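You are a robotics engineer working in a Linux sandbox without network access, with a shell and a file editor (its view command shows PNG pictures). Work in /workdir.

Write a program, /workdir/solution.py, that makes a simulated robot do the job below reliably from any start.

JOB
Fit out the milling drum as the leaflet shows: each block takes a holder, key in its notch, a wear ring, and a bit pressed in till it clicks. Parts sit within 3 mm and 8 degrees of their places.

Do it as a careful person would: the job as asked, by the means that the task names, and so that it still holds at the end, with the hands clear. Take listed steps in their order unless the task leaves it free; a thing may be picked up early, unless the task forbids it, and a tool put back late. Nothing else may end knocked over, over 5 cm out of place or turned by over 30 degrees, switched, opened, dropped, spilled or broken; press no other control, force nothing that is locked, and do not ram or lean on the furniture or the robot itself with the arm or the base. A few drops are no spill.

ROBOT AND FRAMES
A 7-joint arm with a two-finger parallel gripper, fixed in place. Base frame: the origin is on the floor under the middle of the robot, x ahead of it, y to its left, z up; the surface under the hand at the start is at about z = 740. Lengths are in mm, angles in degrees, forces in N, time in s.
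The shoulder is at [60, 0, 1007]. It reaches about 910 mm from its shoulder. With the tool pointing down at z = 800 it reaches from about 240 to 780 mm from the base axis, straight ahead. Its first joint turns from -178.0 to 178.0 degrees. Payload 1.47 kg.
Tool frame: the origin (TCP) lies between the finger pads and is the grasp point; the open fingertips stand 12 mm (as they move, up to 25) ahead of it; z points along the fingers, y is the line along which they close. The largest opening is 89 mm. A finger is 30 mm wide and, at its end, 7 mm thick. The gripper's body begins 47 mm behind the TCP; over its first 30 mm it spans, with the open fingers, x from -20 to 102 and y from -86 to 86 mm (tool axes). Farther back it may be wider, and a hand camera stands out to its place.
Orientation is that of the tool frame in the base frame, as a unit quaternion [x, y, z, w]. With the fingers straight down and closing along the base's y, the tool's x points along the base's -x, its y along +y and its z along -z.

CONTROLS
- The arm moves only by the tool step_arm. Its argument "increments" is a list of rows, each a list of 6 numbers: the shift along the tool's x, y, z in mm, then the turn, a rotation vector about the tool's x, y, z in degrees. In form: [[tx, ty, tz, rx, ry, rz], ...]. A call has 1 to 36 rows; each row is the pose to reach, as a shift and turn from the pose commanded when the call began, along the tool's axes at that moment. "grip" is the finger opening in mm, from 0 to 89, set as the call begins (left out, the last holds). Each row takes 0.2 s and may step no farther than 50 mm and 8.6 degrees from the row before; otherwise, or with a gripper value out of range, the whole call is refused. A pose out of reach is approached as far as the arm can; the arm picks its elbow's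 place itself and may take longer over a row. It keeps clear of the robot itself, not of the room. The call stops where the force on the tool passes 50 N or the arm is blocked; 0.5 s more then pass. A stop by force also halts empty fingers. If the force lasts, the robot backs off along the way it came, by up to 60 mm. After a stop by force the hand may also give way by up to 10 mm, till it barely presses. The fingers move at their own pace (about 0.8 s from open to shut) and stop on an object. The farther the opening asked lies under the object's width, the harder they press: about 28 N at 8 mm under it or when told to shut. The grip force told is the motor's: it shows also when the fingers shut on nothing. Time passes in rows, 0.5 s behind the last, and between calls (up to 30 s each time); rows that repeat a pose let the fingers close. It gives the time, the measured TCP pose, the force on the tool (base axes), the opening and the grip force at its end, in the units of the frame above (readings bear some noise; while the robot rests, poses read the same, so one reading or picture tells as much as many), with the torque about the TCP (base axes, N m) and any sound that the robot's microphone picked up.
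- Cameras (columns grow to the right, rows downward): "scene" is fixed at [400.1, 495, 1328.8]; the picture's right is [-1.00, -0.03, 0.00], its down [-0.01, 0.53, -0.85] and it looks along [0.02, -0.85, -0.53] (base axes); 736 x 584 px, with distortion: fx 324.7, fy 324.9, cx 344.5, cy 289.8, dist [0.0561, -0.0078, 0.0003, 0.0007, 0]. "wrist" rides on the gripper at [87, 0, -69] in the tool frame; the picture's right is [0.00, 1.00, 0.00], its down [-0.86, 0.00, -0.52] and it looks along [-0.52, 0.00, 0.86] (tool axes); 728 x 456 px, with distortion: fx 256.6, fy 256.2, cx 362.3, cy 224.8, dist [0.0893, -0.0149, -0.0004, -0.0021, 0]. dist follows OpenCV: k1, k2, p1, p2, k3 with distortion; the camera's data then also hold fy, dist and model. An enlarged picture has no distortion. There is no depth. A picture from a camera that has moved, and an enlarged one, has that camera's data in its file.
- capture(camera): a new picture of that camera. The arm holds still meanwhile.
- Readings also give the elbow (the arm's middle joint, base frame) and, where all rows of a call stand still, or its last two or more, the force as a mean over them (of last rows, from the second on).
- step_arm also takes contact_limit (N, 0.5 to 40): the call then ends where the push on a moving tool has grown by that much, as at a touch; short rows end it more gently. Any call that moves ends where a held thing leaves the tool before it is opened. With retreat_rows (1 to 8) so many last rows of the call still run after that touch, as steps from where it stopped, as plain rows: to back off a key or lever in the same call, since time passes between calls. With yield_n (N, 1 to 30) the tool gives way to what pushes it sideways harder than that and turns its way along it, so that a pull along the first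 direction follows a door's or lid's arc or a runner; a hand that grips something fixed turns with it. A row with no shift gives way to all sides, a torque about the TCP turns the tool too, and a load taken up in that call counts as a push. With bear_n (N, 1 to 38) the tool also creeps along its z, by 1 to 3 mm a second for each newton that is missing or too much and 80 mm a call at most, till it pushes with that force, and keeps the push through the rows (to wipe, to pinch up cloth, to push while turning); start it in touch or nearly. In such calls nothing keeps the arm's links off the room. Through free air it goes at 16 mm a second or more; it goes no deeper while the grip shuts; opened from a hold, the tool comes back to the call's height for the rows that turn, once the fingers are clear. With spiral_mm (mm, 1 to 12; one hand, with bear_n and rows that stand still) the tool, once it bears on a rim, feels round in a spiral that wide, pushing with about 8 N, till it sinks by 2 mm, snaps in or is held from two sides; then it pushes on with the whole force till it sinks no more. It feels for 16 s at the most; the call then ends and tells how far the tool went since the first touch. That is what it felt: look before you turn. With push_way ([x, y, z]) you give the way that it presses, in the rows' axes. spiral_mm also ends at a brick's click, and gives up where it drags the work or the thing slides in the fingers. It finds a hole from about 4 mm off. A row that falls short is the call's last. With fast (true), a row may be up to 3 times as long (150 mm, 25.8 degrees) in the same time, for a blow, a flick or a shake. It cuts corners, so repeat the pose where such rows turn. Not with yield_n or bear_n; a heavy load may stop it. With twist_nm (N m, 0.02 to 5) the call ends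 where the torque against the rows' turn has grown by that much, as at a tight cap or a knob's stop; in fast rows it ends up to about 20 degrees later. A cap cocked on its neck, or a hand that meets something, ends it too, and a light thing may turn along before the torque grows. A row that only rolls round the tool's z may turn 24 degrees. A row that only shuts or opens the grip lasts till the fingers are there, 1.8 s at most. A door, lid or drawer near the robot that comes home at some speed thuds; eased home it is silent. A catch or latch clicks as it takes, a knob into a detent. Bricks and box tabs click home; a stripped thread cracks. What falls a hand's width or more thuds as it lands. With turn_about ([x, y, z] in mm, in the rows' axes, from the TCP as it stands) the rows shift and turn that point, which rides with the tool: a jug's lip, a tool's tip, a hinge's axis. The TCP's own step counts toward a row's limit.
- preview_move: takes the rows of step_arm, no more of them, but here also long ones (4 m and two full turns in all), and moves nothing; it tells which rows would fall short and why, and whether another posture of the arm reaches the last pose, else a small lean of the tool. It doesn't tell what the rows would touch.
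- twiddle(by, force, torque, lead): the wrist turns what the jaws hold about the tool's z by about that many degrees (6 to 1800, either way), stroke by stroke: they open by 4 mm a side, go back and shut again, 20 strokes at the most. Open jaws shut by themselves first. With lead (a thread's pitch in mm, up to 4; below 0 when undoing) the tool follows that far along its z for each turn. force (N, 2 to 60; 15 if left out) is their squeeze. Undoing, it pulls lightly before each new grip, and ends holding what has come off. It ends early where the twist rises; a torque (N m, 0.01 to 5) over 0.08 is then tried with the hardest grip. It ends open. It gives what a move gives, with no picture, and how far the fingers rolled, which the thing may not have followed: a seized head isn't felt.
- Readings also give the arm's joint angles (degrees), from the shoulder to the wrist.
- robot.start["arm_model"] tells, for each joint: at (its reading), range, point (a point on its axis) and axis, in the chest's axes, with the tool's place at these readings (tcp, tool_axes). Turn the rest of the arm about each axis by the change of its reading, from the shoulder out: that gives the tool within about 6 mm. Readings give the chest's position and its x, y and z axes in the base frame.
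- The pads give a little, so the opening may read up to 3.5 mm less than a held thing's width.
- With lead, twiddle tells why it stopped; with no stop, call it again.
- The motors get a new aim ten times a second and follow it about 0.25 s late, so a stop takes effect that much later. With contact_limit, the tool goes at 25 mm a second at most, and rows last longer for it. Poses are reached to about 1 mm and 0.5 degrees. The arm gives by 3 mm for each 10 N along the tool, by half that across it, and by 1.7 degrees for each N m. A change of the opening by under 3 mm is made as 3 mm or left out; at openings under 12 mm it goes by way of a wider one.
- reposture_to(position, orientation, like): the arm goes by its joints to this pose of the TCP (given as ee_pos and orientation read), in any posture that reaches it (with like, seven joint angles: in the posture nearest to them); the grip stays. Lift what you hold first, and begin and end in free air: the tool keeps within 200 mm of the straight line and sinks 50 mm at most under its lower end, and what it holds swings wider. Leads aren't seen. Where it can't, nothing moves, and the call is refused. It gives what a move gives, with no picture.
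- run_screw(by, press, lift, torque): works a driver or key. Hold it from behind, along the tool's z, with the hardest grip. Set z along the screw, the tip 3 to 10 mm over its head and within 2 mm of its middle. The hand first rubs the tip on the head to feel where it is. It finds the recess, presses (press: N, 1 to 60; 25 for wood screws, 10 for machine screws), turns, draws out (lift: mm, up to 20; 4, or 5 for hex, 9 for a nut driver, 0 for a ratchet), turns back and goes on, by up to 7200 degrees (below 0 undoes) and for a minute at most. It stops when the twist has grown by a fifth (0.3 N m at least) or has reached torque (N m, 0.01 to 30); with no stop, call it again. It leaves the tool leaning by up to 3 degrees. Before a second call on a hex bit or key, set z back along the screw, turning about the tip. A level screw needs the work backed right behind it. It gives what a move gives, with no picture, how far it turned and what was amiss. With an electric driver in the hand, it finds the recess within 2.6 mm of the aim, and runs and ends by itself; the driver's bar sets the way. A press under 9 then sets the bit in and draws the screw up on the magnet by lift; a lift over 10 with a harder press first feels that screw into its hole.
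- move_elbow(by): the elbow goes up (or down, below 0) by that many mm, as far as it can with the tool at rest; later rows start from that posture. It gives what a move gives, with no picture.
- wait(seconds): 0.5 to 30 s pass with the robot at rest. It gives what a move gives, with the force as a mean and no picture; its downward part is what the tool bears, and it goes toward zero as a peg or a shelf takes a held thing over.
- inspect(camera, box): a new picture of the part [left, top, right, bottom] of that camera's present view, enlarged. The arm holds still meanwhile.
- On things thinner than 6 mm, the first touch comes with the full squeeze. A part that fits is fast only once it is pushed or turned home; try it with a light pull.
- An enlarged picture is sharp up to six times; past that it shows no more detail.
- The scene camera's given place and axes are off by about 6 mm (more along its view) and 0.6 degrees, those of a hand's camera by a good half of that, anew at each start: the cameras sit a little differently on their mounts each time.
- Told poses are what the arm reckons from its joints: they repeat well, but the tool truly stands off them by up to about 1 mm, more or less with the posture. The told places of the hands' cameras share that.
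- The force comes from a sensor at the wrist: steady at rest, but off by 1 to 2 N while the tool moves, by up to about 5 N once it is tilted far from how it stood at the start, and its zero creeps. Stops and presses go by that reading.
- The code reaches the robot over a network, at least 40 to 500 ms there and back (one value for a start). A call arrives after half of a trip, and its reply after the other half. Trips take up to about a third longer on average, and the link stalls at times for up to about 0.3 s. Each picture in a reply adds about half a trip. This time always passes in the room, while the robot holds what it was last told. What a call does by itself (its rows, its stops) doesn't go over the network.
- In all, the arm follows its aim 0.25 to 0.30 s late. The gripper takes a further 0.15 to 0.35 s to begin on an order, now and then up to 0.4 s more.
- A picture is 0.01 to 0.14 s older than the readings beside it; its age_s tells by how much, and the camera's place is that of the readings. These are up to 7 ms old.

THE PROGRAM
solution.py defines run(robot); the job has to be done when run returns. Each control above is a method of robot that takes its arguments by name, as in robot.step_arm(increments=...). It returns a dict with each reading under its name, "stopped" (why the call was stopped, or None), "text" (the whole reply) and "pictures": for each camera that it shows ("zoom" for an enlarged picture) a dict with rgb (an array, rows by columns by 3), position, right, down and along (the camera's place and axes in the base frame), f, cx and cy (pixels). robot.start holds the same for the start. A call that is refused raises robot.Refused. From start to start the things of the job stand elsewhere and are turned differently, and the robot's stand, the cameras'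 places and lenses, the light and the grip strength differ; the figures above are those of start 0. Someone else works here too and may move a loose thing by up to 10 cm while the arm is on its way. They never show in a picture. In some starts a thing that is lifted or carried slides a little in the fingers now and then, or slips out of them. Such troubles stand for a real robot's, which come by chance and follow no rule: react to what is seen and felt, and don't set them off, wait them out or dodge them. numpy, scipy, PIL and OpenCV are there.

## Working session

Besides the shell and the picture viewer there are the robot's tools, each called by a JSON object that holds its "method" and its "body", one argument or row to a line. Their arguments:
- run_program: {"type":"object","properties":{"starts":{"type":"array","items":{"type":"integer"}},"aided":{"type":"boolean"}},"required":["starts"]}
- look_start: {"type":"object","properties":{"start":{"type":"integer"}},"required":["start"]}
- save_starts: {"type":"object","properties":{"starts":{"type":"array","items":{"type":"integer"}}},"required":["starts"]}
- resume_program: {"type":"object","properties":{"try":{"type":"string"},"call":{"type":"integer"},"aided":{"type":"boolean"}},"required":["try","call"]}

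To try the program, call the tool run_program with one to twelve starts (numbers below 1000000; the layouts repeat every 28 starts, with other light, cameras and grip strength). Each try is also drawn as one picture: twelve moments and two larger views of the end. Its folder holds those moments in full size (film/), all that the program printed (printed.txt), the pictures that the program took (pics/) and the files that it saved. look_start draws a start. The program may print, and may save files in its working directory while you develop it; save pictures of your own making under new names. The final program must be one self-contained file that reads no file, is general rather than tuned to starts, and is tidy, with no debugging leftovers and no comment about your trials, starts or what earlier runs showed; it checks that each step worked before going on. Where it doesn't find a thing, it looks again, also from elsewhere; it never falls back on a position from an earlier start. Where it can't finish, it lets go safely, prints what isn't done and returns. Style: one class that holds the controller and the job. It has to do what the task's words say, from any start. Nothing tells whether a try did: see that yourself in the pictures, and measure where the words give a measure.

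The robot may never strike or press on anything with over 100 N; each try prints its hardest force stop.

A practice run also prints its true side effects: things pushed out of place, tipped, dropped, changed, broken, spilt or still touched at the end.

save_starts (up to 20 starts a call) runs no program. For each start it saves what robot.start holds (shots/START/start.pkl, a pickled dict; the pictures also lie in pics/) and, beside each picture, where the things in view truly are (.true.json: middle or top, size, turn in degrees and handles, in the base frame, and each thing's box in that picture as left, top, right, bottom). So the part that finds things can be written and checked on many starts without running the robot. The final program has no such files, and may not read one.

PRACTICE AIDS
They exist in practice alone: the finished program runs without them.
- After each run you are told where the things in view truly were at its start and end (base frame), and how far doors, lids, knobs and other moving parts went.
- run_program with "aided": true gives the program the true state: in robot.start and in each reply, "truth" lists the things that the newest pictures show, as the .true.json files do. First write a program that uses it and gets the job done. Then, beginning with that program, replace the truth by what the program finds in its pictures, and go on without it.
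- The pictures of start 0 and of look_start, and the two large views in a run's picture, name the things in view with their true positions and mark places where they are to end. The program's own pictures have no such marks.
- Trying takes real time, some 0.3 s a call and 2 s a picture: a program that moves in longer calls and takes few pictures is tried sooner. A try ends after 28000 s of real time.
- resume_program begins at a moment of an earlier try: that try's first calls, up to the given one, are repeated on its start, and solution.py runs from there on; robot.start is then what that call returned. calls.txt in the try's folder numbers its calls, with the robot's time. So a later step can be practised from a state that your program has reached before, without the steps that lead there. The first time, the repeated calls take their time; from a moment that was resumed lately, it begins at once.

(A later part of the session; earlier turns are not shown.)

```bash
cd /workdir; sed -n 620,1260p solution.py
```

```text
        for widen in (3, 2, 1.4, 1, 1):
            weight = clear / (1 + ((shift - J @ change) / (scale * widen)) ** 2) ** 2
            change = np.linalg.solve((J.T * weight) @ J + np.diag(stiffness + 1e-2),
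                                     (J.T * weight) @ shift + stiffness * pull)
        return change

    def fit(self, T, model, views, reaches, stiffness=0.0, anchor=None, calibrate=False):
        """Refines a pose till the edges that model(T, view) gives lie on the pictures' edges.

        `stiffness` ties the pose to the anchor pose (at first, to itself), in its own axes.
        With `calibrate`, the wrist camera's mount is refined too.
        """
        anchor = T if anchor is None else anchor
        stiffness = np.broadcast_to(stiffness, 6)
        if calibrate:
            stiffness = np.r_[stiffness, 0.05, 0.05, 0.05, 4, 4, 4]
        for reach in reaches:
            rows, found = [], []
            for view in views:
                edges = model(T, view)
                if len(edges):
                    e = self.seek(view, edges, reach)
                    rows.append(np.hstack([
                        sign * np.hstack([e.across @ F[:3, :3], np.radians(
                            np.cross(e.points - F[:3, 3], e.across)) @ F[:3, :3]])
                        for sign, F in [(1, T), (-1, view.camera)][:1 + calibrate]]))
                    found.append(np.c_[e.shift, e.clear, np.full(len(e.shift), e.reach / 3)])
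            if not rows:
                break
            pull = np.concatenate([np.r_[D[:3, 3], turn_of(D)] for D in [
                inverse(T) @ anchor, inverse(self.mount)][:1 + calibrate]])
            change = self.robust_step(np.vstack(rows), *np.vstack(found).T, stiffness, pull)
            T = T @ pose(change[:3], change[3:6])
            if calibrate:
                self.mount = self.mount @ pose(change[6:9], change[9:])
                for view in views:
                    view.camera = view.told @ self.mount
        return T

    def agreement(self, T, model, views, slack=0.7):
        """The share of a model's visible edges that the pictures bear out."""
        marks = [np.zeros(8)]
        for view in views:
            edges = model(T, view)
            if len(edges):
                e = self.seek(view, edges, 2 * slack)
                marks.append(e.clear * np.exp(-0.5 * (e.shift / max(slack, 0.7 * e.pixel)) ** 2))
        return np.concatenate(marks).mean()

    def best_fit(self, starts, model, views, reaches, stiffness=0.0):
        """The best of the fits from several starting poses, with its agreement."""
        rough = [self.fit(T, model, views, reaches[:2], stiffness) for T in starts]
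        rough.sort(key=lambda T: -self.agreement(T, model, views, reaches[1] / 4))
        fits = [self.fit(T, model, views, reaches[1:], stiffness) for T in rough[:4]]
        marks = [self.agreement(T, model, views) for T in fits]
        return fits[np.argmax(marks)], max(marks)

    # ------------------------------------------------------------ finding the drum

    def drum_edges(self, T, view):
        """The edges of the blocks' faces that show in a picture if the drum has this pose."""
        edges = moved(T, FACES)
        return edges[self.in_sight(view, edges[:, :3], view.hand + placed(T, DRUM), 1.0)]

    def spot_drum(self, views):
        """The drum's rough pose from its row of yellow blocks, and how well that matches."""
        pitch = 5.0
        axis = np.arange(-1000, 1000, pitch)
        plane = np.stack(np.meshgrid(axis, axis, [self.bench + 100]), -1)[:, :, 0]
        layers = []
        for view in views:
            r, g, b = np.moveaxis(np.log(view.rgb.astype(np.float32) + 8), -1, 0)
            yellow = soft(g - b, 0.8, 0.15) * soft(r - g, 0.55, -0.1) * soft(g, 4.0, 0.2)
            layers.append(self.sample(view, yellow, plane))
        yellow = mean_of_seen(layers)
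        yellow[np.abs(norm(plane[..., :2], axis=-1) - 600) > 400] = 0
        local = plane[160:241, 160:241] * (1, 1, 0)
        best = 0, None
        for yaw in range(0, 360, 4):
            back = apply(spin(Z, -yaw), local)
            template = sum((np.abs(back - apply(T, (0, 0, -25)) * (1, 1, 0)) < (40, 30, 1)).all(-1)
                           for T in BLOCKS).astype(np.float32)
            template = template / template.sum() - 1.5 / template.size
            match = cv2.filter2D(yellow, -1, template)
            match[angle(plane * (1, 1, 0), level(yaw)) > 60] = 0
            at = np.unravel_index(match.argmax(), match.shape)
            if match[at] > best[0]:
                best = match[at], pose(plane[at] - 100 * Z, Z * yaw)
        return best

    # ------------------------------------------------------------ getting about

    def obstacles(self, *ignored):
        """All that the hand has to keep clear of, but for the bench and the ignored things."""
        solids = [] if self.drum is None else placed(self.drum, DRUM + STORES)
        for thing in self.things:
            if thing is not self.held and not any(thing is other for other in ignored):
                solids += placed(thing.pose, SHAPES[thing.kind] + SHAPES['key'] * thing.keyed)
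        return solids

    def moving_points(self):
        """Points on the hand and on what it holds, in the tool frame."""
        held = [] if self.held is None else [apply(self.held.in_hand, SURFACE[self.held.kind])]
        return np.vstack([hand_points(self.opening, 2)] + held)

    def room(self, poses, points, solids, most=30.0):
        """For each tool pose, how far these points of the tool stay from solids and bench."""
        world = apply(poses, points)
        return np.minimum(gap(world, solids, most), world[..., 2] - self.bench).min(-1)

    def inland(self, points):
        """How far these points lie behind the bench's front edge."""
        return (points - self.drum[:3, 3]) @ self.drum[:3, 0] - BENCH_X[0]

    def raised(self, T, height, like):
        """A clear way up from a pose to this height: the poses at its bend and at its top, and the
        joints there. It is as upright as can be, but keeps a held part well over the bench."""
        out = unit((T[:3, 3] - self.shoulder) * (1, 1, 0))
        away, left, upright = box((0, -30, -60, -100, -150, 40, 80, 130),
                                  (0, -25, 25, -60, 60, -110, 110), (0, 0.55)).T
        rise = max(0, height - T[2, 3])
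        tops = np.outer(away, out) + np.outer(left, np.cross(Z, out)) + Z * rise
        bends = np.where(upright[:, None] > 0, np.outer(upright * rise, Z), tops / 2)
        joints, strain = self.postures(pose(np.vstack([tops, bends])) @ T, like)
        costs = strain.reshape(2, -1).max(0) + np.hypot(away, left) / 100 + upright
        if self.held is not None:
            costs += np.maximum(0, 170 - self.inland(T[:3, 3] + tops)) / 40
        points, solids = self.moving_points(), self.obstacles()
        for k in np.argsort(costs):
            if np.isfinite(costs[k]) and costs[k] == costs.min():
                count = int(norm(tops[k]) / 25) + 3
                shifts = np.linspace([0 * Z, bends[k]], [bends[k], tops[k]], count, axis=1)
                room = self.room(pose(shifts.reshape(-1, 3)) @ T, points, solids, 10)
                clear = room.min() > min(room[0], 4) - 2
                costs[k] += (room[0] - room.min()) / 2 if clear else np.inf
        best = costs.argmin()
        if np.isfinite(costs[best]):
            return pose([bends[best], tops[best]]) @ T, joints[best]
        return None

    def route(self, goal, like, floor):
        """The lowest clear way to the goal: the way up, the joints to swing to, the way down."""
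        points, solids = self.moving_points(), self.obstacles()
        ends = self.room(np.array([self.tool, goal]), points, solids)
        lowest = max(floor, min(self.tool[2, 3], goal[2, 3]))
        if self.held is None and self.offset(goal) > 120:
            lowest = max(lowest, self.bench + 140)
        best = -np.inf, None
        for height in np.arange(lowest, max(lowest, self.bench + 420) + 1, 30):
            up, down = self.raised(self.tool, height, self.joints), self.raised(goal, height, like)
            if up is None or down is None:
                continue
            count = int(np.abs(down[1] - up[1]).max() / 3) + 2
            path = self.forward(np.linspace(up[1], down[1], count))[0]
            near = norm(path[:, None, :3, 3] - [self.tool[:3, 3], goal[:3, 3]], axis=2)
            wanted = np.minimum(25, (np.minimum(ends, 25) - 3 + 0.12 * near).min(1))
            spare = (self.room(path, points, solids) - wanted).min()
            if spare > best[0]:
                best = spare, (up[0], down[1], [down[0][0], goal])
            if spare >= 0:
                break
        return best[1] if best[0] > -8 else None

    def swing(self, joints):
        """Turns the joints evenly to these angles, in hops so short that each goes straight."""
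        count = int((np.abs(joints - self.joints) / [50, 35, 50, 50, 70, 60, 120]).max()) + 1
        hops = np.linspace(self.joints, joints, count + 1)[1:]
        for hop, T in zip(hops, self.forward(hops)[0]):
            try:
                stopped = self.read(self.robot.reposture_to(
                    position=T[:3, 3].tolist(), like=hop.tolist(),
                    orientation=Rotation.from_matrix(T[:3, :3]).as_quat().tolist()))['stopped']
            except self.robot.Refused:
                stopped = self.follow(self.forward(np.linspace(self.joints, hop, 8)[1:])[0])
                stopped = stopped or (self.offset(T) > 10 and 'the arm is in its own way')
            if stopped:
                return stopped
        return None

    def travel(self, goal, floor=0.0, then=None):
        """Takes the hand to a pose in free air, in the posture that suits the pose after it."""
        if self.offset(goal) < 4:
            return
        then = goal if then is None else then
        way = self.route(goal, self.postures(then[None])[0][0], floor)
        stopped = 'no clear way'
        if way is not None:
            up, joints, down = way
            stopped = self.offset(up[-1]) > 3 and self.follow(up)
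            stopped = stopped or self.swing(joints)
            for path in (down, [goal]):
                if not stopped and self.offset(goal) > 3:
                    stopped = self.follow(path)
        if self.offset(goal) > 5:
            self.mishaps.append(then)
            raise Trouble(f"the arm didn't get where it was sent ({stopped or 'out of reach'})")

    # ------------------------------------------------------------ the first look round

    @staticmethod
    def aimed(target, distance, way, side):
        """The tool pose from which the wrist camera looks straight at the target."""
        T = frame((0, 0, 0), way, side)
        return pose(target - apply(T @ WRIST_CAMERA, Z * distance)) @ T

    def overhead(self, spot, half=250.0, height=490.0):
        """A picture of this patch of the bench from as nearly above it as the arm gets."""
        out = (spot - self.shoulder) * (1, 1, 0)
        distance, out = norm(out), unit(out)
        reach = np.clip(distance, 370, 700)
        eye = self.shoulder * (1, 1, 0) + out * reach + Z * (self.bench + height)
        lean = np.degrees(np.arctan2(distance - reach, height)) + 16
        self.travel(self.aimed(eye, 0, np.tan(np.radians(lean)) * out - Z, out),
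                    eye[2] - 160)
        left = np.cross(Z, out)
        return self.photograph(spot * (1, 1, 0) + Z * self.bench
                               + half * np.array([out, -out, left, -left]))

    def unfold(self):
        """Brings the elbow up and forward, from where the arm is free to go anywhere."""
        out = unit((self.tool[:3, 3] - self.shoulder) * (1, 1, 0))
        height = self.bench + 380
        with suppress(Trouble):
            self.travel(frame(self.shoulder * (1, 1, 0) + 460 * out + Z * height, -Z, out), height)

    def place_drum(self, spot):
        """Fits the drum's pose in a picture of this spot; returns that picture."""
        view = self.overhead(spot)
        match, guess = self.spot_drum([view])
        if match > 0.2:
            starts = [guess @ pose((x, y, 0), Z * yaw)
                      for x, y, yaw in product((-10, 0, 10), (-10, 0, 10), (-4, 0, 4))]
            T, mark = self.best_fit(starts, self.drum_edges, [view], (10, 7, 5, 4, 3),
                                    [0, 0, 0.05, 1e4, 1e4, 0])
            if mark > 0.55:
                self.drum = T
                return view
        raise Trouble("the drum isn't there")

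    def find_drum(self):
        """Finds the drum and calibrates the wrist camera on it; returns the pictures taken."""
        match, guess = self.spot_drum([self.view(self.robot.start['pictures']['scene'], False)])
        spots = [guess[:3, 3]] if match > 0.05 else []
        spots += [self.shoulder + 520 * level(heading(self.tool[:3, 3] - self.shoulder) + a)
                  for a in (0, -40, 40, -80, 80)]
        for spot in spots:
            self.unfold()
            with suppress(Trouble):
                views = [self.place_drum(spot)]
                views += self.views_of_blocks()
                self.calibrate(views)
                return views[1:]
        raise Trouble("didn't find the drum")

    def views_of_blocks(self):
        """Pictures of the blocks' faces, with the hand turned another way for each."""
        faces = apply(self.drum, FACES[:, :3])
        middle, axes, views = faces.mean(0), self.drum[:3, :3], []
        for way, side in (((0.6, 0, -1), X), ((0.2, 0.15, -1), Y), ((0, 0, -1), X),
                          ((0.2, -0.15, -1), -Y)):
            poses = np.array([self.aimed(middle, distance, axes @ way, axes @ side)
                              for distance in range(300, 460, 20)])
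            usable = np.isfinite(self.postures(poses)[1]) & (poses[:, 2, 3] > self.bench + 315)
            if usable.any():
                with suppress(Trouble):
                    self.travel(poses[usable.argmax()], self.bench + 315)
                    views.append(self.photograph(middle + 1.1 * (faces - middle)))
        return views

    def calibrate(self, views):
        """Solves for the camera's mount and the drum's pose from several pictures of it."""
        local, seen = FACES[::10, :3], []
        for view in views:
            starts = [pose(view.camera[:3, :2] @ shift) @ self.drum
                      for shift in product((-12, -6, 0, 6, 12), repeat=2)]
            T, mark = self.best_fit(starts, self.drum_edges, [view], (6, 4, 3, 2, 1.5),
                                    [0, 0, 0.05, 300, 300, 30])
            if mark > 0.55:
                seen.append((view, apply(inverse(view.camera) @ T, local)))
        if len(seen) < 3:
            raise Trouble("couldn't make out the drum's blocks")

        def unpack(x):
            return pose(x[:3], x[3:6]), self.drum @ pose(x[6:9], Z * x[9])

< truncated lines 286-375 >
... out in flanks]
        edges = np.vstack(edges)
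        rays = edges[:, :3] - eye
        return edges[first_hit(eye, unit(rays), SHAPES[kind] + SHAPES['key'] * keyed, 0.25)
                     > norm(rays, axis=1)]

    def model(self, kind, near, *ignored, keyed=False):
        """The function that gives the visible edges of such a thing, if it lies about there."""
        others = [s for s in self.obstacles(*ignored)
                  if norm(s.middle - near) < s.radius + 200]

        def edges(T, view):
            found = moved(T, self.outline(kind, apply(inverse(T), view.camera[:3, 3]), keyed))
            return found[self.in_sight(view, found[:, :3], view.hand + others, 1.0)]
        return edges

    def settled(self, kind, T):
        """The pose, raised as far as needed for the thing not to sink into the bench."""
        T = T @ FLIPPED if kind == 'ring' and T[2, 2] < 0 else T
        lowest = min(apply(T, s.corners)[:, 2].min() for s in SHAPES[kind])
        return pose(Z * max(0, self.bench - lowest)) @ T

    def add(self, kind, T, mark=0.0):
        """Notes a thing as known. `mark` is how well pictures bear it out, `keyed` whether a
        holder's key is known, `block` where it is fitted and `home` whether it sits right there."""
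        thing = SimpleNamespace(kind=kind, pose=self.settled(kind, T), mark=mark, keyed=False,
                                examined=False, block=None, home=False, clicked=False)
        self.things.append(thing)
        return thing

    def forget(self, *things):
        self.things = [t for t in self.things if not any(t is other for other in things)]

    def loose(self, *kinds):
        return [t for t in self.things if t.kind in kinds and t.block is None]

    def missing(self, kind, least=0.0):
        """How many parts of this kind aren't known, or not borne out by this share of edges."""
        return len(BLOCKS) - len([t for t in self.things if t.kind == kind and t.mark >= least])

    def is_refuted(self, kind, spot):
        return any(norm(other - spot) < 20 for other in self.refuted[kind])

    def grid(self, pitch, heights):
        """Points over the bench, as an array by height, x and y of the drum's frame."""
        z, x, y = np.meshgrid(heights, np.arange(BENCH_X[0] - 50, BENCH_X[1], pitch),
                              np.arange(*BENCH_Y, pitch), indexing='ij')
        return apply(self.drum, np.stack([x, y, z], -1)).astype(np.float32)

    @staticmethod
    def rays(view, step=4):
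        """The directions of every so many pixels of an enlarged picture."""
        rows, columns = np.indices(view.rgb.shape[:2])[:, step // 2::step, step // 2::step] - 0.5
        lens = view.lens
        return unit(np.stack([columns - lens['cx'], rows - lens['cy'], 0 * rows + lens['f']], -1)
                    @ view.camera[:3, :3].T)

    def depth(self, view, solids):
        """For each pixel, the distance of the nearest of these solids, with their rims widened."""
        ways = self.rays(view)
        far = first_hit(view.camera[:3, 3], ways.reshape(-1, 3), solids).reshape(ways.shape[:2])
        far = ndimage.minimum_filter(np.minimum(far, 5000), 2).astype(np.float32)
        return cv2.resize(far, view.rgb.shape[1::-1], interpolation=cv2.INTER_NEAREST)

    def on_bench(self, view):
        """Which pixels look at the bench top."""
        ways, eye = self.rays(view), view.camera[:3, 3]
        spots = eye + ways * ((self.bench - eye[2]) / np.minimum(ways[..., 2:], -1e-3))
        x, y, _ = np.moveaxis(apply(inverse(self.drum), spots), -1, 0)
        inside = (x > BENCH_X[0] + 4) & (x < BENCH_X[1]) & (y > BENCH_Y[0]) & (y < BENCH_Y[1])
        return cv2.resize(inside.astype(np.uint8), view.rgb.shape[1::-1],
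                          interpolation=cv2.INTER_NEAREST) > 0

    def tones(self, view):
        """How much brighter and how much bluer than the bench's wood each pixel is (logarithms)."""
        tone = np.log(cv2.GaussianBlur(view.rgb.astype(np.float32), (0, 0), 1.0) + 6)
        bare = self.on_bench(view) & (self.depth(view, view.hand + self.obstacles()) > 4000)
        warm = bare & (tone[..., 0] - tone[..., 2] > 0.4)
        if warm.mean() > 0.1 or self.wood is None:
            self.wood = np.median(tone[warm if warm.any() else bare], axis=0)
        tone -= self.wood
        return tone[..., 1], tone[..., 2] - tone[..., 0]

    def edge_layer(self, views, plane):
        """The pictures' edges laid onto a plane's grid and averaged, as doubled-angle vectors."""
        total, count = np.zeros(plane.shape[:2], np.complex64), np.zeros(plane.shape[:2])
        for view in views:
            lab = self.sample(view, cv2.GaussianBlur(view.lab, (0, 0), 0.7), plane)
            slope = np.gradient(lab, axis=0) + 1j * np.gradient(lab, axis=1)
            doubled = (slope ** 2).sum(-1)
            doubled *= 1 / (np.abs(doubled) + 4)
            hidden = self.sample(view, self.depth(view, view.hand + self.obstacles()), plane)
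            seen = np.isfinite(doubled) & (
                hidden > norm(plane - view.camera[:3, 3], axis=-1) - 5)
            total[seen] += doubled[seen]
            count += seen
        return total / (count + 0.3) * (count > 1)

    @staticmethod
    def match_edges(layer, edges, pitch=2.0):
        """How well these flat edges match the layer, for each place of their origin."""
        half = int(np.abs(edges[:, :2]).max() / pitch) + 3
        kernel = np.zeros((2 * half + 1,) * 2, np.complex64)
        np.add.at(kernel, tuple((edges[:, :2] / pitch).round().astype(int).T + half),
                  -(edges[:, 3] + 1j * edges[:, 4]) ** 2 / len(edges))
        return sum(cv2.filter2D(part(layer).astype(np.float32), -1, part(kernel).copy(),
                                borderType=cv2.BORDER_CONSTANT) for part in (np.real, np.imag))

    def nearest_views(self, views, spot, count=4):
        """The pictures that show this spot best."""
        drum = placed(self.drum, DRUM)

        def cost(view):
            at = self.pixels(view.camera, view.lens, spot[None])[0]
            outside = (at < 10).any() or (at > np.array(view.rgb.shape[1::-1]) - 10).any()
            hidden = not self.in_sight(view, spot[None] + 8 * Z, view.hand + drum)
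            return norm(view.camera[:3, 3] - spot) + 1e4 * (outside or hidden)
        return [view for view in sorted(views, key=cost)[:count] if cost(view) < 1e4]

    def find_leaflet(self, views):
        """Finds the leaflet by its white lower edge, on the bench behind the drum's middle."""
        plane = self.grid(5, [2])[0]
        layers = []
        for view in views:
            bright, blue = self.tones(view)
            layers.append(self.sample(view, soft(bright, 0.05, 0.1) * soft(blue, 0.3, 0.1), plane))
        white = mean_of_seen(layers)
        local = np.stack([*np.mgrid[-260:261:5, -260:261:5], np.zeros((105, 105))], -1)
        best = 0.15, None
        for yaw in range(-40, 41, 2):
            x, y, _ = np.moveaxis(apply(spin(Z, -yaw), local), -1, 0)
            band = (np.abs(x) < 25) & (np.abs(y) < 250)
            template = band * np.where((x > 0) & (np.abs(y) < 210), 1, -1) / (band.sum() * 0.42)
            match = cv2.filter2D(white, -1, np.float32(template), borderType=cv2.BORDER_CONSTANT)
            match[self.inland(plane) < -BENCH_X[0]] = 0
            at = np.unravel_index(match.argmax(), match.shape)
            if match[at] > best[0]:
                best = match[at], frame(plane[at] - 2 * Z, Z, self.drum[:3, :3] @ level(yaw))
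        if best[1] is not None:
            self.add('leaflet', self.fit(best[1], self.model('leaflet', best[1][:3, 3]), views,
                                         (10, 7, 4, 3), [0, 0, 1e3, 1e5, 1e5, 0]))

    def find_stand(self, kind, views):
        """Finds a wooden stand by the outline and the holes of its top."""
        height = STANDS[kind][1]
        plane = self.grid(2, [height])[0]
        layer = self.edge_layer(views, plane)
        matches = np.array([self.match_edges(layer, moved(spin(Z, yaw), EDGES[kind]))
                            for yaw in range(0, 90, 2)])
        turn, *at = np.unravel_index(matches.argmax(), matches.shape)
        T = frame(plane[tuple(at)] - Z * height, Z, self.drum[:3, :3] @ level(2 * turn))
        model, views = self.model(kind, T[:3, 3]), self.nearest_views(views, plane[tuple(at)])
        T = self.fit(T, model, views, (4, 3, 2), [0, 0, 1, 1e4, 1e4, 0])
        if self.agreement(T, model, views) > 0.4:
            self.add(kind, T)

    def find_rings(self, views):
        """Finds rings on the bench, on each other, on the stands and on the drum's shell."""
        rims = np.vstack([circle(r, 0, 3 * int(r)) for r, _ in RIMS['ring']])
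        patch = np.moveaxis(np.mgrid[-60:61:2, -200:201:2, 10:11][..., 0], 0, -1)
        on_shell = [apply(self.drum @ T, patch) for T in SHELL]
        for plane in [*self.grid(2, (10, 20, 46, 50, 30)), *on_shell]:
            if self.missing('ring', GOOD) <= 0:
                break
            up = unit(np.cross(plane[1, 0] - plane[0, 0], plane[0, 1] - plane[0, 0]))
            match = self.match_edges(self.edge_layer(views, plane), rims)
            peaks = np.argwhere((match == ndimage.maximum_filter(match, 11)) & (match > 0.14))
            for at in sorted(map(tuple, peaks), key=lambda at: -match[at])[:8]:
                if self.missing('ring', GOOD) > 0:
                    self.try_part('ring', [frame(plane[at] - 10 * up, up, X)], views)

    def any_ring(self, spot, model, views):
        """The best fit of a ring about this spot, be it flat, leaning or on its rim."""
        turns = np.array([frame(spot, way, ASKEW) @ pose(-5 * Z)
                          for way in ALL_WAYS if way[2] > -0.1])
        poses = (pose(box(*[np.arange(-15, 16, 5)] * 3))[:, None] @ turns).reshape(-1, 4, 4)
        poses = poses[apply(poses, SURFACE['ring'])[..., 2].min(1) > self.bench - 4]
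        marks = 0
        for view in views:
            eye = view.camera[:3, 3]
            slope = norm(np.gradient(view.lab, axis=(0, 1)), axis=(0, 3))
            sharp = cv2.GaussianBlur(np.float32(soft(slope, 3, 1.5)), (0, 0),
                                     1.5 * view.lens['f'] / norm(eye - spot))
            behind = ((eye - spot) * poses[:, :3, 2]).sum(1) < 0
            facing = np.where(behind[:, None, None], poses @ FLIPPED, poses)
            rims = apply(facing, EDGES['ring'][:, :3])
            marks += np.sqrt(self.sample(view, sharp, rims, 0.0)).mean(1)
        return self.best_fit(poses[np.argsort(-marks)[:40]], model, views, (4, 3, 3, 2, 2, 1.5),
                             [0, 0, 0, 0, 0, 1])

    def suspect_rings(self, views):
        """Takes a missing ring to be what props up a lying part, or else the steel that nothing
        known explains, till a close look tells."""
        for thing in sorted(self.loose('bit', 'holder'), key=lambda t: -self.middle(t)[2]):
            x, y, z = self.middle(thing)
            spot = np.array([x, y, self.bench + 5])
            propped = (abs(thing.pose[2, 2]) < 0.6
                       and 2.5 < z - self.bench - PROFILES[thing.kind][1][0][0] < 14)
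            room = gap(spot + circle(15, 0, 12)[:, :3], self.obstacles(thing)).min()
            if self.missing('ring') and propped and room > 0 and not self.is_refuted('ring', spot):
                self.add('ring', pose(spot - 5 * Z))
        if not self.missing('ring'):
            return
        points = self.grid(4, np.arange(4, 90, 4))
        steel = np.maximum(0, self.evidence(views, points)[..., 2])
        blob = ndimage.gaussian_filter(steel * (gap(points, self.obstacles(), 6) > 3), 2)
        peaks = (blob == ndimage.maximum_filter(blob, 15)) & (blob > 0.2)
        for spot in points[peaks][np.argsort(-blob[peaks])]:
            best = self.nearest_views(views, spot)
            if self.missing('ring') and best:
                T, _ = self.any_ring(spot, self.model('ring', spot), best)
                if not any(self.is_refuted('ring', p) for p in (spot, apply(T, 5 * Z))):
                    self.add('ring', T)

    def evidence(self, views, points):
        """For each point, how far the pictures speak for a holder, a bit's head or steel there."""
        pro, con, count = np.zeros((3, *points.shape[:-1], 3), np.float32)
        known = self.obstacles()
        for view in views:
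            bright, blue = self.tones(view)
            far = self.depth(view, view.hand + known)
            grey, paint = soft(blue, 0.3, 0.1), soft(blue, 1.05, 0.15)
            dark = soft(bright, -0.85, -0.15)
            like = np.dstack([np.maximum(dark, grey * soft(bright, 0.1, -0.1)) * (1 - paint), paint,
                              np.maximum(dark, grey) * (1 - paint)])
            plain = (far > 4000) & self.on_bench(view)
            telling = np.dstack([np.maximum(plain, 0.3 * dark),
                                 np.maximum(far > 4000, soft(bright, -0.1, 0.15)), plain])
            like, telling, far = (self.sample(view, image.astype(np.float32), points, 0.0)
                                  for image in (like, like * telling, far))
            seen = (far > norm(points - view.camera[:3, 3], axis=-1))[..., None]
            pro += seen * telling
            con += seen * (1 - like)
            count += seen
        return (pro * (count > 1) - 1.5 * con) / (pro + con + 0.5)

    def find_bodies(self, views):
        """Finds holders and bits where the pictures agree on dark or on blue matter."""
        pitch = 5.0
        points = self.grid(pitch, np.arange(2, 175, pitch))
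        score = self.evidence(views, points)
        to_cell = pose(-points[0, 0, 0] @ self.drum[:3, :3])
        to_cell[:3, :3] = self.drum[:3, :3].T
        for kind, channel in (('bit', 1), ('holder', 0)):
            blob = ndimage.uniform_filter(score[..., channel], 6 if kind == 'holder' else 5)
            for _ in range(10):
                at = np.unravel_index(blob.argmax(), blob.shape)
                if self.missing(kind, GOOD) <= 0 or blob[at] < 0.05:
                    break
                starts = self.guesses(kind, points[at], score, to_cell, pitch)
                thing = self.try_part(kind, starts, views)
                blob[norm(points - points[at], axis=-1) < 24] = -1
                if thing:
                    taken = gap(points, placed(thing.pose, SHAPES[kind]))
                    blob[taken < 14] = -1
                    score[taken < 1] = -1

    def guesses(self, kind, spot, score, to_cell, pitch):
        """The poses about this spot in which such a part best fits the evidence."""
        if kind == 'holder':
            probes = [(barrel((18, 39), (18, 56), (18, 73))[::3], 0, 1.0),
                      (barrel((10, 4), (10, 18))[::4], 0, 0.6)]
            centre = 56
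        else:
            probes = [(barrel((15, 47), (14, 62), (7, 78))[::3], 1, 1.0),
                      (barrel((6, 4), (6, 18), (6, 32))[::4], 2, 0.6)]
            centre = 59
```

```bash
cd /workdir; sed -n 905,996p solution.py; echo ......; sed -n 1260,1440p solution.py
```

```text
        def misses(x):
            mount, drum = unpack(x)
            return np.concatenate([x[:6] * [0.2, 0.2, 0.2, 2, 2, 2]] + [
                (apply(view.told @ mount, points) - apply(drum, local)).ravel()
                for view, points in seen])

        self.mount, self.drum = unpack(least_squares(misses, np.zeros(10)).x)
        self.adjust([view for view, _ in seen], (3, 2, 1.5, 1, 1))

    def adjust(self, views, reaches):
        """Refines the camera's mount and the drum's pose in those pictures that show the blocks."""
        for view in views:
            view.camera = view.told @ self.mount
        showing = [view for view in views if len(self.drum_edges(self.drum, view)) > 60]
        self.drum = self.fit(self.drum, self.drum_edges, showing, reaches, [0, 0, 3, 1e4, 1e4, 0],
                             pose(Z * (BENCH_HEIGHT - self.drum[2, 3])) @ self.drum, calibrate=True)
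        self.bench = self.drum[2, 3]
        for view in views:
            view.camera = view.told @ self.mount

    def survey(self, near=None):
        """Pictures of the bench or a patch of it, so close that each spot shows in several."""
        if near is None:
            spots = [(x, way * y, 0) for x, way in ((-70, 1), (170, -1))
                     for y in range(-460, 461, 230)]
            half, height = 250, 490
        else:
            x, y, _ = apply(inverse(self.drum), near)
            spots = [(np.clip(x + a, -130, 260), y + b, 0)
                     for a, b in ((-90, -110), (90, -110), (90, 110), (-90, 110))]
            half, height = 230, 440
        views = []
        for spot in apply(self.drum, spots):
            with suppress(Trouble):
                views.append(self.overhead(spot, half, height))
        if not views:
            raise Trouble("couldn't get a look at the bench")
        return views

    def close_look(self, spot, count=3, half=65.0, facing=None):
        """Pictures of what lies about this spot, from near by and from different sides, or from
        the side that a given direction faces."""
        out = unit((spot - self.shoulder) * (1, 1, 0))
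        solids = self.obstacles()
        poses, costs = [], []
        for tilt, bearing, distance, dip in product((15, 35, 55), range(0, 360, 45),
                                                    (200, 270, 350), (0, 22)):
            way = level(heading(out) + bearing) * np.tan(np.radians(tilt)) - Z
            camera = frame(spot - distance * unit(way), way, np.cross(out, Z)) @ spin(X, -dip)
            poses.append(camera @ inverse(WRIST_CAMERA))
            costs.append(distance / 100 + abs(tilt - 30) / 30)
        poses = np.array(poses)
        ways = apply(poses, WRIST_CAMERA[:3, 3:].T)[:, 0] - spot
        costs = np.array(costs) + self.postures(poses)[1] + np.maximum(0, poses[:, 2, 2] + 0.6) * 5
        costs[self.room(poses, hand_points(self.opening, 2), solids) < 22] = np.inf
        beyond = [s for s in solids if gap(spot[None], [s])[0] > 12]
        costs[first_hit(spot, unit(ways), beyond) < norm(ways, axis=1)] += 3
        if facing is not None:
            costs += angle(ways, facing) / 12
        views, misses = [], 0
        while len(views) < count and np.isfinite(costs.min()):
            best = costs.argmin()
            costs += 5 * np.maximum(0, 1 - angle(ways, ways[best]) / 55)
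            costs[best] = np.inf
            try:
                self.travel(poses[best])
            except Trouble:
                misses += 1
                if misses > 2:
                    raise
                continue
            views.append(self.photograph(spot + half * np.vstack([np.eye(3), -np.eye(3)])))
        return views

    # ------------------------------------------------------------ finding the loose things

    @staticmethod
    def outline(kind, eye, keyed=False):
        """A thing's edges in its own frame, as far as it doesn't hide them from this place."""
        edges = [EDGES[kind]] + [KEY_EDGES] * keyed
        if kind == 'ring':
            edges = [moved(T, EDGES[kind]) for T in (np.eye(4), FLIPPED)
                     if angle(eye - 5 * Z, T[:3, 2]) < 105]
        for piece in PROFILES.get(kind, ()):
            for (r0, z0), (r1, z1) in zip(piece, piece[1:]):
                side = (r0 + (r1 - r0) * (eye[2] - z0) / (z1 - z0)) / (np.hypot(*eye[:2]) + 1e-6)
                if z1 - z0 > 4 and abs(side) < 0.97 and kind != 'ring':
                    flanks = level(heading(eye) + np.degrees(np.arccos(side)) * np.r_[1, -1])
                    edges += [line(r0 * out + Z * z0, r1 * out + Z * z1, int((z1 - z0) / 4) + 1)
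                              for out in flanks]
        edges = np.vstack(edges)
        rays = edges[:, :3] - eye
......
            centre = 59
        shifts = box(*[np.arange(-10, 11, 5)] * 2, np.arange(-20, 21, 5))
        found = []
        for way in ALL_WAYS:
            T = frame(spot - centre * way, way, ASKEW)
            marks = -0.05 * np.maximum(0, self.bench - 3 - apply(T, SURFACE[kind])[:, 2].min()
                                       - shifts[:, 2])
            for probe, channel, weight in probes:
                cells = (apply(to_cell, apply(T, probe) + shifts[:, None]) / pitch).reshape(-1, 3)
                marks += weight * ndimage.map_coordinates(
                    score[..., channel], cells.T[[2, 0, 1]], order=1, mode='nearest'
                ).reshape(len(shifts), -1).mean(1)
            found.append((marks.max(), pose(shifts[marks.argmax()]) @ T))
        starts = []
        for _, T in sorted(found, key=lambda entry: -entry[0]):
            if len(starts) < 7 and all(angle(T[:3, 2], S[:3, 2]) > 22 for S in starts):
                starts.append(T)
        upright = [T for _, T in (found[0], found[-1])]
        return starts + upright

    def second_thoughts(self, kind, T, model, views):
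        """The best fit of a part in about this place, be it shifted or turned any way."""
        if kind == 'ring':
            leans = [0 * Z, *18 * level(np.arange(0, 360, 60)), *40 * level(np.arange(0, 360, 45))]
            starts = [T @ pose(Z * z, lean) for z in (-5, 0, 5) for lean in leans]
        else:
            spot, shifts = apply(T, Z * MIDDLE[kind]), 8 * np.array([0 * Z, X, Y, Z, -X, -Y, -Z])
            guesses = [*product((T[:3, 2], -T[:3, 2], Z, -Z), shifts), *product(ALL_WAYS, [-3 * Z])]
            starts = [frame(spot + shift - MIDDLE[kind] * way, way, ASKEW)
                      for way, shift in guesses]
        return self.best_fit(starts, model, views, (6, 4, 4, 3, 2, 2), [0, 0, 0, 0, 0, 1])

    def clashes(self, kind, T, *ignored):
        """Whether a part in this pose would stick in the bench or in something else."""
        inside = SURFACE[kind] * (0.6, 0.6, 1)
        return self.room(T[None], inside, self.obstacles(*ignored))[0] < -5

    @staticmethod
    def is_open_to(T, views):
        """Whether a picture looks into a ring in this pose; edge on, it is like any edge."""
        return any(abs(unit(view.camera[:3, 3] - T[:3, 3]) @ T[:3, 2]) > 0.4 for view in views)

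    def try_part(self, kind, starts, views):
        """Fits such a part from these poses, and keeps it if the pictures bear it out."""
        spot = apply(starts[0], Z * MIDDLE[kind])
        views = self.nearest_views(views, spot)
        if len(views) < 2:
            return None
        model = self.model(kind, spot)
        if kind == 'ring':
            T, mark = self.best_fit(starts, model, views, (3, 2.5, 2), [0, 0, 0.2, 1, 1, 1])
        else:
            T, mark = self.best_fit(starts, model, views, (8, 6, 5, 4, 3, 2, 2), [0, 0, 0, 0, 0, 1])
        if 0.22 < mark < GOOD:
            T, mark = self.second_thoughts(kind, T, model, views)
        spot = apply(T, Z * MIDDLE[kind])
        known = any(norm(self.middle(t) - spot) < 20 for t in self.things if t.kind == kind)
        shown = np.mean([len(model(T, view)) for view in views]) > 22 and (
            kind != 'ring' or self.is_open_to(T, views))
        needed = GOOD if kind == 'ring' or self.is_refuted(kind, spot) else SURE
        if mark > needed and shown and not known and not self.clashes(kind, T):
            return self.add(kind, T, mark)
        return None

    def find_seated(self, views):
        """Finds missing parts that are in their seats or part of the way in."""
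        for (stage, kind), block in product(enumerate(PARTS), range(len(BLOCKS))):
            if self.missing(kind) > 0 and sum(t.block == block for t in self.things) == stage:
                seat = self.seat(kind, block)
                spot = apply(seat, Z * MIDDLE[kind])
                T, mark = self.best_fit(seat @ on_the_way_in(kind), self.model(kind, spot),
                                        self.nearest_views(views, spot), (4, 3, 2, 2), 1.0)
                if mark > GOOD and (inverse(seat) @ T)[2, 3] > -3:
                    thing = self.add(kind, T, mark)
                    thing.block, thing.keyed = block, kind == 'holder'

    def find_key(self, thing, views, rolls=np.arange(0, 360, 3)):
        """Turns a holder's frame to where its key shows; returns by how much that place leads."""
        poses = thing.pose @ spin(Z, rolls)
        others = self.obstacles(thing)
        marks = np.zeros(len(rolls))
        for view in views:
            edges, owner = [], []
            for k, T in enumerate(poses):
                eye = apply(inverse(T), view.camera[:3, 3])
                rays = KEY_EDGES[:, :3] - eye
                shown = first_hit(eye, unit(rays), SHAPES['holder'] + SHAPES['key'],
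                                  0.25) > norm(rays, axis=1)
                edges.append(moved(T, KEY_EDGES[shown]))
                owner += [k] * shown.sum()
            edges = np.vstack(edges)
            shown = self.in_sight(view, edges[:, :3], view.hand + others, 1.0)
            if shown.any():
                e = self.seek(view, edges[shown], 1.6)
                np.add.at(marks, np.array(owner)[shown][e.inside],
                          e.clear * np.exp(-0.5 * (e.shift / 0.8) ** 2) - 0.3)
        best = marks.argmax()
        thing.pose = poses[best]
        return marks[best] - marks[np.abs(wrap(rolls - rolls[best])) > 35].max(initial=0)

    def find_things(self, views):
        """Adds those things to the known ones that are missing and that the pictures show."""
        if not self.loose('leaflet'):
            self.find_leaflet(views)
        for kind in STANDS:
            if not self.loose(kind):
                self.find_stand(kind, views)
        if self.missing('holder', GOOD) > 0 or self.missing('bit', GOOD) > 0:
            self.find_bodies(views)
        self.find_rings(views)
        for kind in PARTS:
            surplus = max(0, -self.missing(kind))
            self.forget(*sorted(self.loose(kind), key=lambda t: t.mark)[:surplus])

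    # ------------------------------------------------------------ planning

    def seat(self, kind, block):
        """The pose of such a part when it is fitted to this block."""
        return self.drum @ BLOCKS[block] @ pose(Z * SEAT[kind])

    def rate(self, tools, openings, ways, solids, depth=55.0):
        """What it costs to bring the hand to each of these poses from `depth` mm along its way;
        infinite where the arm can't get there or the hand has no room."""
        shape = tools.shape[:-2]
        ways = np.broadcast_to(ways, shape + (3,)).reshape(-1, 3)
        openings = np.broadcast_to(openings, shape).ravel().round()
        tools = tools.reshape(-1, 4, 4)
        corners = np.vstack([c for c, _ in hand_pieces(openings.max())])
        live = np.flatnonzero((tools[:, 2, 2] < -0.2)
                              & (apply(tools, corners)[..., 2].min(1) > self.bench - 3))
        costs = np.full(len(tools), np.inf)
        if len(live):
            joints, strain = self.postures(tools[live])
            costs[live] = strain + self.postures(pose(depth * ways[live]) @ tools[live], joints)[1]
            elbow, wrist = np.moveaxis(self.forward(joints)[1][:, [3, 5], None], 1, 0)
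            forearm = wrist + np.linspace(0, 1, 8)[:, None] * (elbow - wrist)
            room = gap(forearm, solids, 70).min(1)
            costs[live] += np.where(room < 52, np.inf, (70 - room) / 4)
        for opening in np.unique(openings):
            points = hand_points(opening)
            body = points[:, 2] < -35
            for back in (0, 0.2 * depth, 0.55 * depth, depth):
                live = np.flatnonzero(np.isfinite(costs) & (openings == opening))
                if len(live):
                    world = apply(pose(back * ways[live]) @ tools[live], points)
                    room = gap(world, solids, 16)
                    fingers = room[:, ~body].min(1)
                    rest = np.minimum(room, world[..., 2] - self.bench)[:, body].min(1)
                    lowest = world[..., 2].min(1) - self.bench
                    blocked = (fingers < 0.5) | (rest < 2) | (lowest < 0.9)
                    room = np.maximum(0, np.minimum(fingers, rest - 6))
                    costs[live] += np.where(blocked, np.inf, 0.8 / (1 + room / 2) ** 1.5
                                            + 0.7 * np.maximum(0, 6.5 - rest))
        for failed in self.mishaps:
            costs += 3 * ((norm(tools[:, :3, 3] - failed[:3, 3], axis=1) < 15)
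                          & (angle(tools[:, :3, 2], failed[:3, 2]) < 20)
                          & (np.abs(tools[:, :3, 1] @ failed[:3, 1]) > 0.93))
        return costs.reshape(shape)

    def rate_grips(self, tools, widths, solids):
        """What it costs to bring the opened hand to each of these poses, by either way."""
        upward, backward = ways_out(tools)
        openings = np.broadcast_to(widths, tools.shape[:-2]) + 8
        costs = self.rate(tools, openings, upward, solids)
        other = np.isinf(costs) & (angle(upward, backward) > 10)
        if other.any():
            costs[other] = 1 + self.rate(tools[other], openings[other], backward[other], solids)
        return costs

    def way_out(self, tool, width, solids):
        """The better way for the opened hand to come to this pose or to leave it."""
        ways = ways_out(tool)
        return ways[np.argmin(self.rate(np.array([tool, tool]), width + 8, ways, solids) + (0, 1))]

    def lying_on(self, thing, ignored=()):
        """The loose parts that weigh this one down."""
        body = apply(thing.pose, np.vstack([SURFACE[thing.kind], EDGES[thing.kind][:, :3]]))
        above = body + np.multiply.outer([8, 16, 28], Z)[:, None]
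        return [t for t in self.loose('holder', 'bit', thing.kind)
                if not any(t is other for other in (thing, *ignored))
                and gap(above, placed(t.pose, SHAPES[t.kind])).min() < -3]
```

```bash
cd /workdir; sed -n 2100,2345p solution.py
```

```text
            if norm((thing.pose - plan.goal)[:3, 3]) > 110:
                raise
            self.set_grip(50)
            self.follow([pose(axis * 55) @ self.tool], 10)
            thing.block, thing.home, self.sound_up_to = block, False, None
            return self.check_fitted([thing])
        self.let_go(axis)
        thing.block, thing.clicked = block, self.clicked()
        thing.home = thing.kind != 'bit'
        view = self.photograph(apply(thing.pose, SURFACE[thing.kind] * (1.5, 1.5, 1)))
        if self.refit(thing, [view], (3, 2, 1.5, 1), np.r_[1, 1, 2, 1, 1, 1]) < SURE:
            self.check_fitted([thing])
        elif thing.home:
            thing.pose = plan.goal

    def bear_down(self, start, goal, axis, clicked):
        """Presses along an axis till the click. A side load would jam a bit, and the arm gives way
        aslant, so each short step also steers: till the click by the load, then over the goal."""
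        self.follow([pose(3 * axis) @ start], 4)
        unloaded, aim, relief = np.array(self.reply['force']), self.tool[:3, 3], 0
        for _ in range(30):
            load, clicked = self.reply['force'] - unloaded, clicked or self.clicked()
            push, short = load @ axis, (self.tool - goal)[:3, 3] @ axis
            relief = 0 if clicked else relief + (load - push * axis) / 8
            miss = ((goal if push > 4 else start) - self.tool)[:3, 3] + relief
            aside = miss - (miss @ axis) * axis
            seated = clicked and push > 10
            if (seated and norm(aside) < 1) or push > 43 or short < -5:
                break
            step = aside / max(1, norm(aside) / 2)
            step -= 0 if seated else axis * min(2.5, (47 - push) / 6)
            aim = aim + step
            row = [*step @ self.tool[:3, :3], 0, 0, 0]
            if self.read(self.robot.step_arm(increments=[row]))['stopped']:
                return
        uphill = unit(Z - axis * axis[2])
        self.follow([pose(self.tool[:3, 3] - aim + 1.5 * uphill) @ self.tool], 2)

    def press(self, thing):
        """Pushes a bit home with the shut fingertips till it clicks, and sets its stack upright."""
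        seat = self.seat('bit', thing.block)
        axis, tip = seat[:3, 2], apply(thing.pose, Z * 97)
        # The stack sags towards the notch: the tip is led a little past upright, and the
        # fingertips' long side runs that way.
        homeward = apply(seat, (-1, 0, 97)) - tip
        rolls, leans = np.arange(0, 360, 30), np.array([0, -12, 12, -24, 24])[:, None]
        tools = (frame(tip, axis, seat[:3, 0]) @ spin(Z, rolls) @ spin(Y, 180 + leans)
                 @ pose(-Z * fingertip(0)))
        costs = np.abs(leans) / 8 + 2 * np.abs(level(rolls)[:, 1]) + self.rate(
            pose(homeward) @ tools, 0, axis, self.obstacles(thing), 25 - homeward @ axis)
        start = tools.reshape(-1, 4, 4)[costs.argmin()]
        goal = pose(homeward) @ start
        self.travel(pose(25 * axis) @ start, then=goal)
        self.set_grip(0)
        self.sounds.clear()
        self.bear_down(start, goal, axis, thing.clicked)
        thing.clicked = thing.clicked or self.clicked()
        self.follow([pose(30 * axis) @ self.tool], 8)
        if thing.clicked:
            thing.pose, thing.home = seat, True
        else:
            self.mishaps.append(goal)
            self.check_fitted([thing])

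    # ------------------------------------------------------------ the job

    def fitted(self, kind, block):
        return next((t for t in self.things if t.kind == kind and t.block == block), None)

    def done(self, kind, block):
        thing = self.fitted(kind, block)
        return thing is not None and thing.home

    def check_fitted(self, things):
        """Looks closely at these parts to learn whether they sit in their seats."""
        seats = [self.seat(thing.kind, thing.block) for thing in things]
        middles = np.array([apply(seat, Z * MIDDLE[t.kind]) for t, seat in zip(things, seats)])
        faces = [apply(self.drum @ BLOCKS[thing.block], 0 * Z) for thing in things]
        views = self.close_look(np.mean([*middles, *faces], 0), 2, 45 + 30 * len(things))
        for thing, seat, middle in zip(things, seats, middles):
            model = self.model(thing.kind, middle, thing)
            starts = [thing.pose, *seat @ on_the_way_in(thing.kind)]
            T, mark = self.best_fit(starts, model, views, (3, 2.5, 2, 1.5, 1),
                                    [0.5, 0.5, 0.1, 1, 1, 1])
            if mark < GOOD and thing.kind == 'ring':
                T, mark = self.second_thoughts('ring', seat, model, views)
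            T = inverse(self.locate_block(thing.block, views)[0]) @ T
            x, y, z = (apply(T, Z * MIDDLE[thing.kind]) - middle) @ seat[:3, :3]
            tilt = angle(T[:3, 2], seat[:3, 2])
            # A holder or a ring that is all the way down is centred by its seat.
            aside = np.hypot(x, y) > (2.6 if thing.kind == 'bit' else 4)
            thing.pose, thing.home = T, z < 2.2 and tilt < 5 and not aside
            # A bare holder's top can pass for a ring that sits askew.
            if mark < (GOOD if thing.kind == 'ring' and not thing.home else SURE) or z < -3.5:
                raise Lost(f"the {thing.kind} isn't in its seat", thing)
            if not thing.home:
                # A bit has to be pressed on: pulling at it would lift its holder out.
                thing.block = thing.block if thing.kind == 'bit' else None
                thing.examined = thing.keyed
                raise Trouble(f"the {thing.kind} doesn't sit right")

    def check_drum(self):
        """Looks over the topmost fitted part of each block, two blocks at a time."""
        for pair in ((3, 2), (1, 0)):
            stacks = [[self.fitted(kind, block) for kind in PARTS if self.fitted(kind, block)]
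                      for block in pair]
            tops = [stack[-1] for stack in stacks if stack and stack[-1].home]
            if tops:
                self.check_fitted(tops)

    def look_round(self, near=None):
        """Looks for the parts that are missing: first about this spot, then all over the bench."""
        views = [] if near is None else self.survey(near)
        if views:
            self.find_things(views)
        if not views or any(self.missing(kind) for kind in PARTS):
            views += self.survey()
            self.forget(*self.loose('leaflet', *STANDS))
            for thing in self.loose(*PARTS):
                thing.examined, best = False, self.nearest_views(views, self.middle(thing))
                if self.refit(thing, best, (3, 2, 2)) < SURE:
                    self.forget(thing)
            self.find_things(views)
            self.find_seated(views)
            self.suspect_rings(views)

    def advance(self, kind, block):
        """Takes the next step towards this block's part of this kind."""
        seated = self.fitted(kind, block)
        if seated:
            return self.press(seated) if kind == 'bit' else self.check_fitted([seated])
        if not self.loose(kind):
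            self.look_round()
            raise Trouble(f'had to look for a {kind}')
        plan = self.choose(kind, block)
        if not plan.thing.examined:
            return self.examine(plan.thing)
        if plan.act in ('shove', 'roll'):
            return self.shove(plan)
        if plan.act == 'tow':
            return self.tow(plan)
        self.take(plan)
        return self.fit_held(plan, block) if plan.act == 'fit' else self.put_down(plan)

    def is_over_open_bench(self):
        points = apply(self.tool, self.moving_points())
        drops = np.linspace(0, points[:, 2].min() - self.bench, 8)
        return (self.inland(self.tool[:3, 3]) > 60
                and gap(points - np.outer(drops, Z)[:, None], self.obstacles()).min() > 5)

    def free_hand(self):
        """Puts the held part down in the open, by feel, however it hangs in the fingers."""
        if abs(self.opening - self.held.width) > 6 and self.is_over_open_bench():
            return self.lay_down()
        plan = self.put_down_plan()
        if plan.cost < np.inf:
            goal = plan.goal @ plan.grip
        else:
            spots = self.free_spots(self.held)
            if not spots:
                raise Trouble('found no open place on the bench')
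            goal = frame(spots[0][0] + 40 * Z, -Z, spots[0][0] - self.shoulder)
        self.travel(pose(Z * 100) @ goal, self.bench + 320, goal)
        self.lower(pose(Z * (self.bench - goal[2, 3])) @ goal)

    def lay_down(self):
        """Lowers what is still held straight down, and lets go where it comes to rest."""
        if self.held is not None:
            with suppress(Lost):
                self.lower(pose(Z * (self.bench - self.tool[2, 3])) @ self.tool)

    def recover(self, trouble):
        """Gets back to an empty hand and to known places for all things."""
        for _ in range(3):
            print(f'Setback: {trouble}.')
            try:
                if isinstance(trouble, Lost):
                    spot = self.middle(trouble.thing)
                    self.forget(trouble.thing)
                    self.look_round(spot)
                    if spot[2] > self.bench + 70:
                        self.sound_up_to = None
                elif self.held is not None:
                    self.free_hand()
                return
            except Trouble as further:
                trouble = further
        self.lay_down()

    def next_job(self):
        """The kind of part and the block that are next in the leaflet's order, if any is left."""
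        for stage, kind in enumerate(PARTS):
            blocks = [block for block in range(len(BLOCKS))
                      if self.setbacks[kind][block] < 9 and not self.done(kind, block)
                      and all(self.done(below, block) for below in PARTS[:stage])]
            if blocks:
                return kind, min(blocks, key=lambda block: self.setbacks[kind][block] // 3)
        return 'end', None

    def fit_all(self):
        """Works till the drum is done, and looks it over between stages and after a fall."""
        for _ in range(200):
            kind, block = self.next_job()
            try:
                if self.sound_up_to != kind:
                    self.check_drum()
                    self.sound_up_to = kind
                if block is None:
                    return
                self.advance(kind, block)
            except (Trouble, self.robot.Refused) as trouble:
                if block is not None:
                    self.setbacks[kind][block] += 1
                self.recover(trouble)

    def withdraw(self):
        """Empties the hand, lifts it clear and opens it."""
        self.lay_down()
        up = self.raised(self.tool, self.bench + 340, self.joints)
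        self.follow([pose(Z * 60) @ self.tool] if up is None else up[0])
        self.set_grip(89)

    def take_stock(self):
        """Finds the drum and all that lies about it."""
        views = self.find_drum()
        views += self.survey()
        self.adjust(views, (5, 4, 3, 2, 1.5, 1, 1))
        self.find_things(views)
        self.suspect_rings(views)

    def work(self):
        """Does the whole job, clears the hand away and tells what came of it."""
        try:
            self.take_stock()
            self.fit_all()
        except (Trouble, self.robot.Refused) as trouble:
            print(f'Giving up: {trouble}.')
        with suppress(Trouble, self.robot.Refused):
            self.withdraw()
        undone = [f'the {kind} of block {block + 1}' for kind in PARTS
                  for block in range(len(BLOCKS)) if not self.done(kind, block)]
        print('Not done: ' + ', '.join(undone) + '.' if undone else 'The drum is fitted out.')


def run(robot):
    DrumFitter(robot).work()
```

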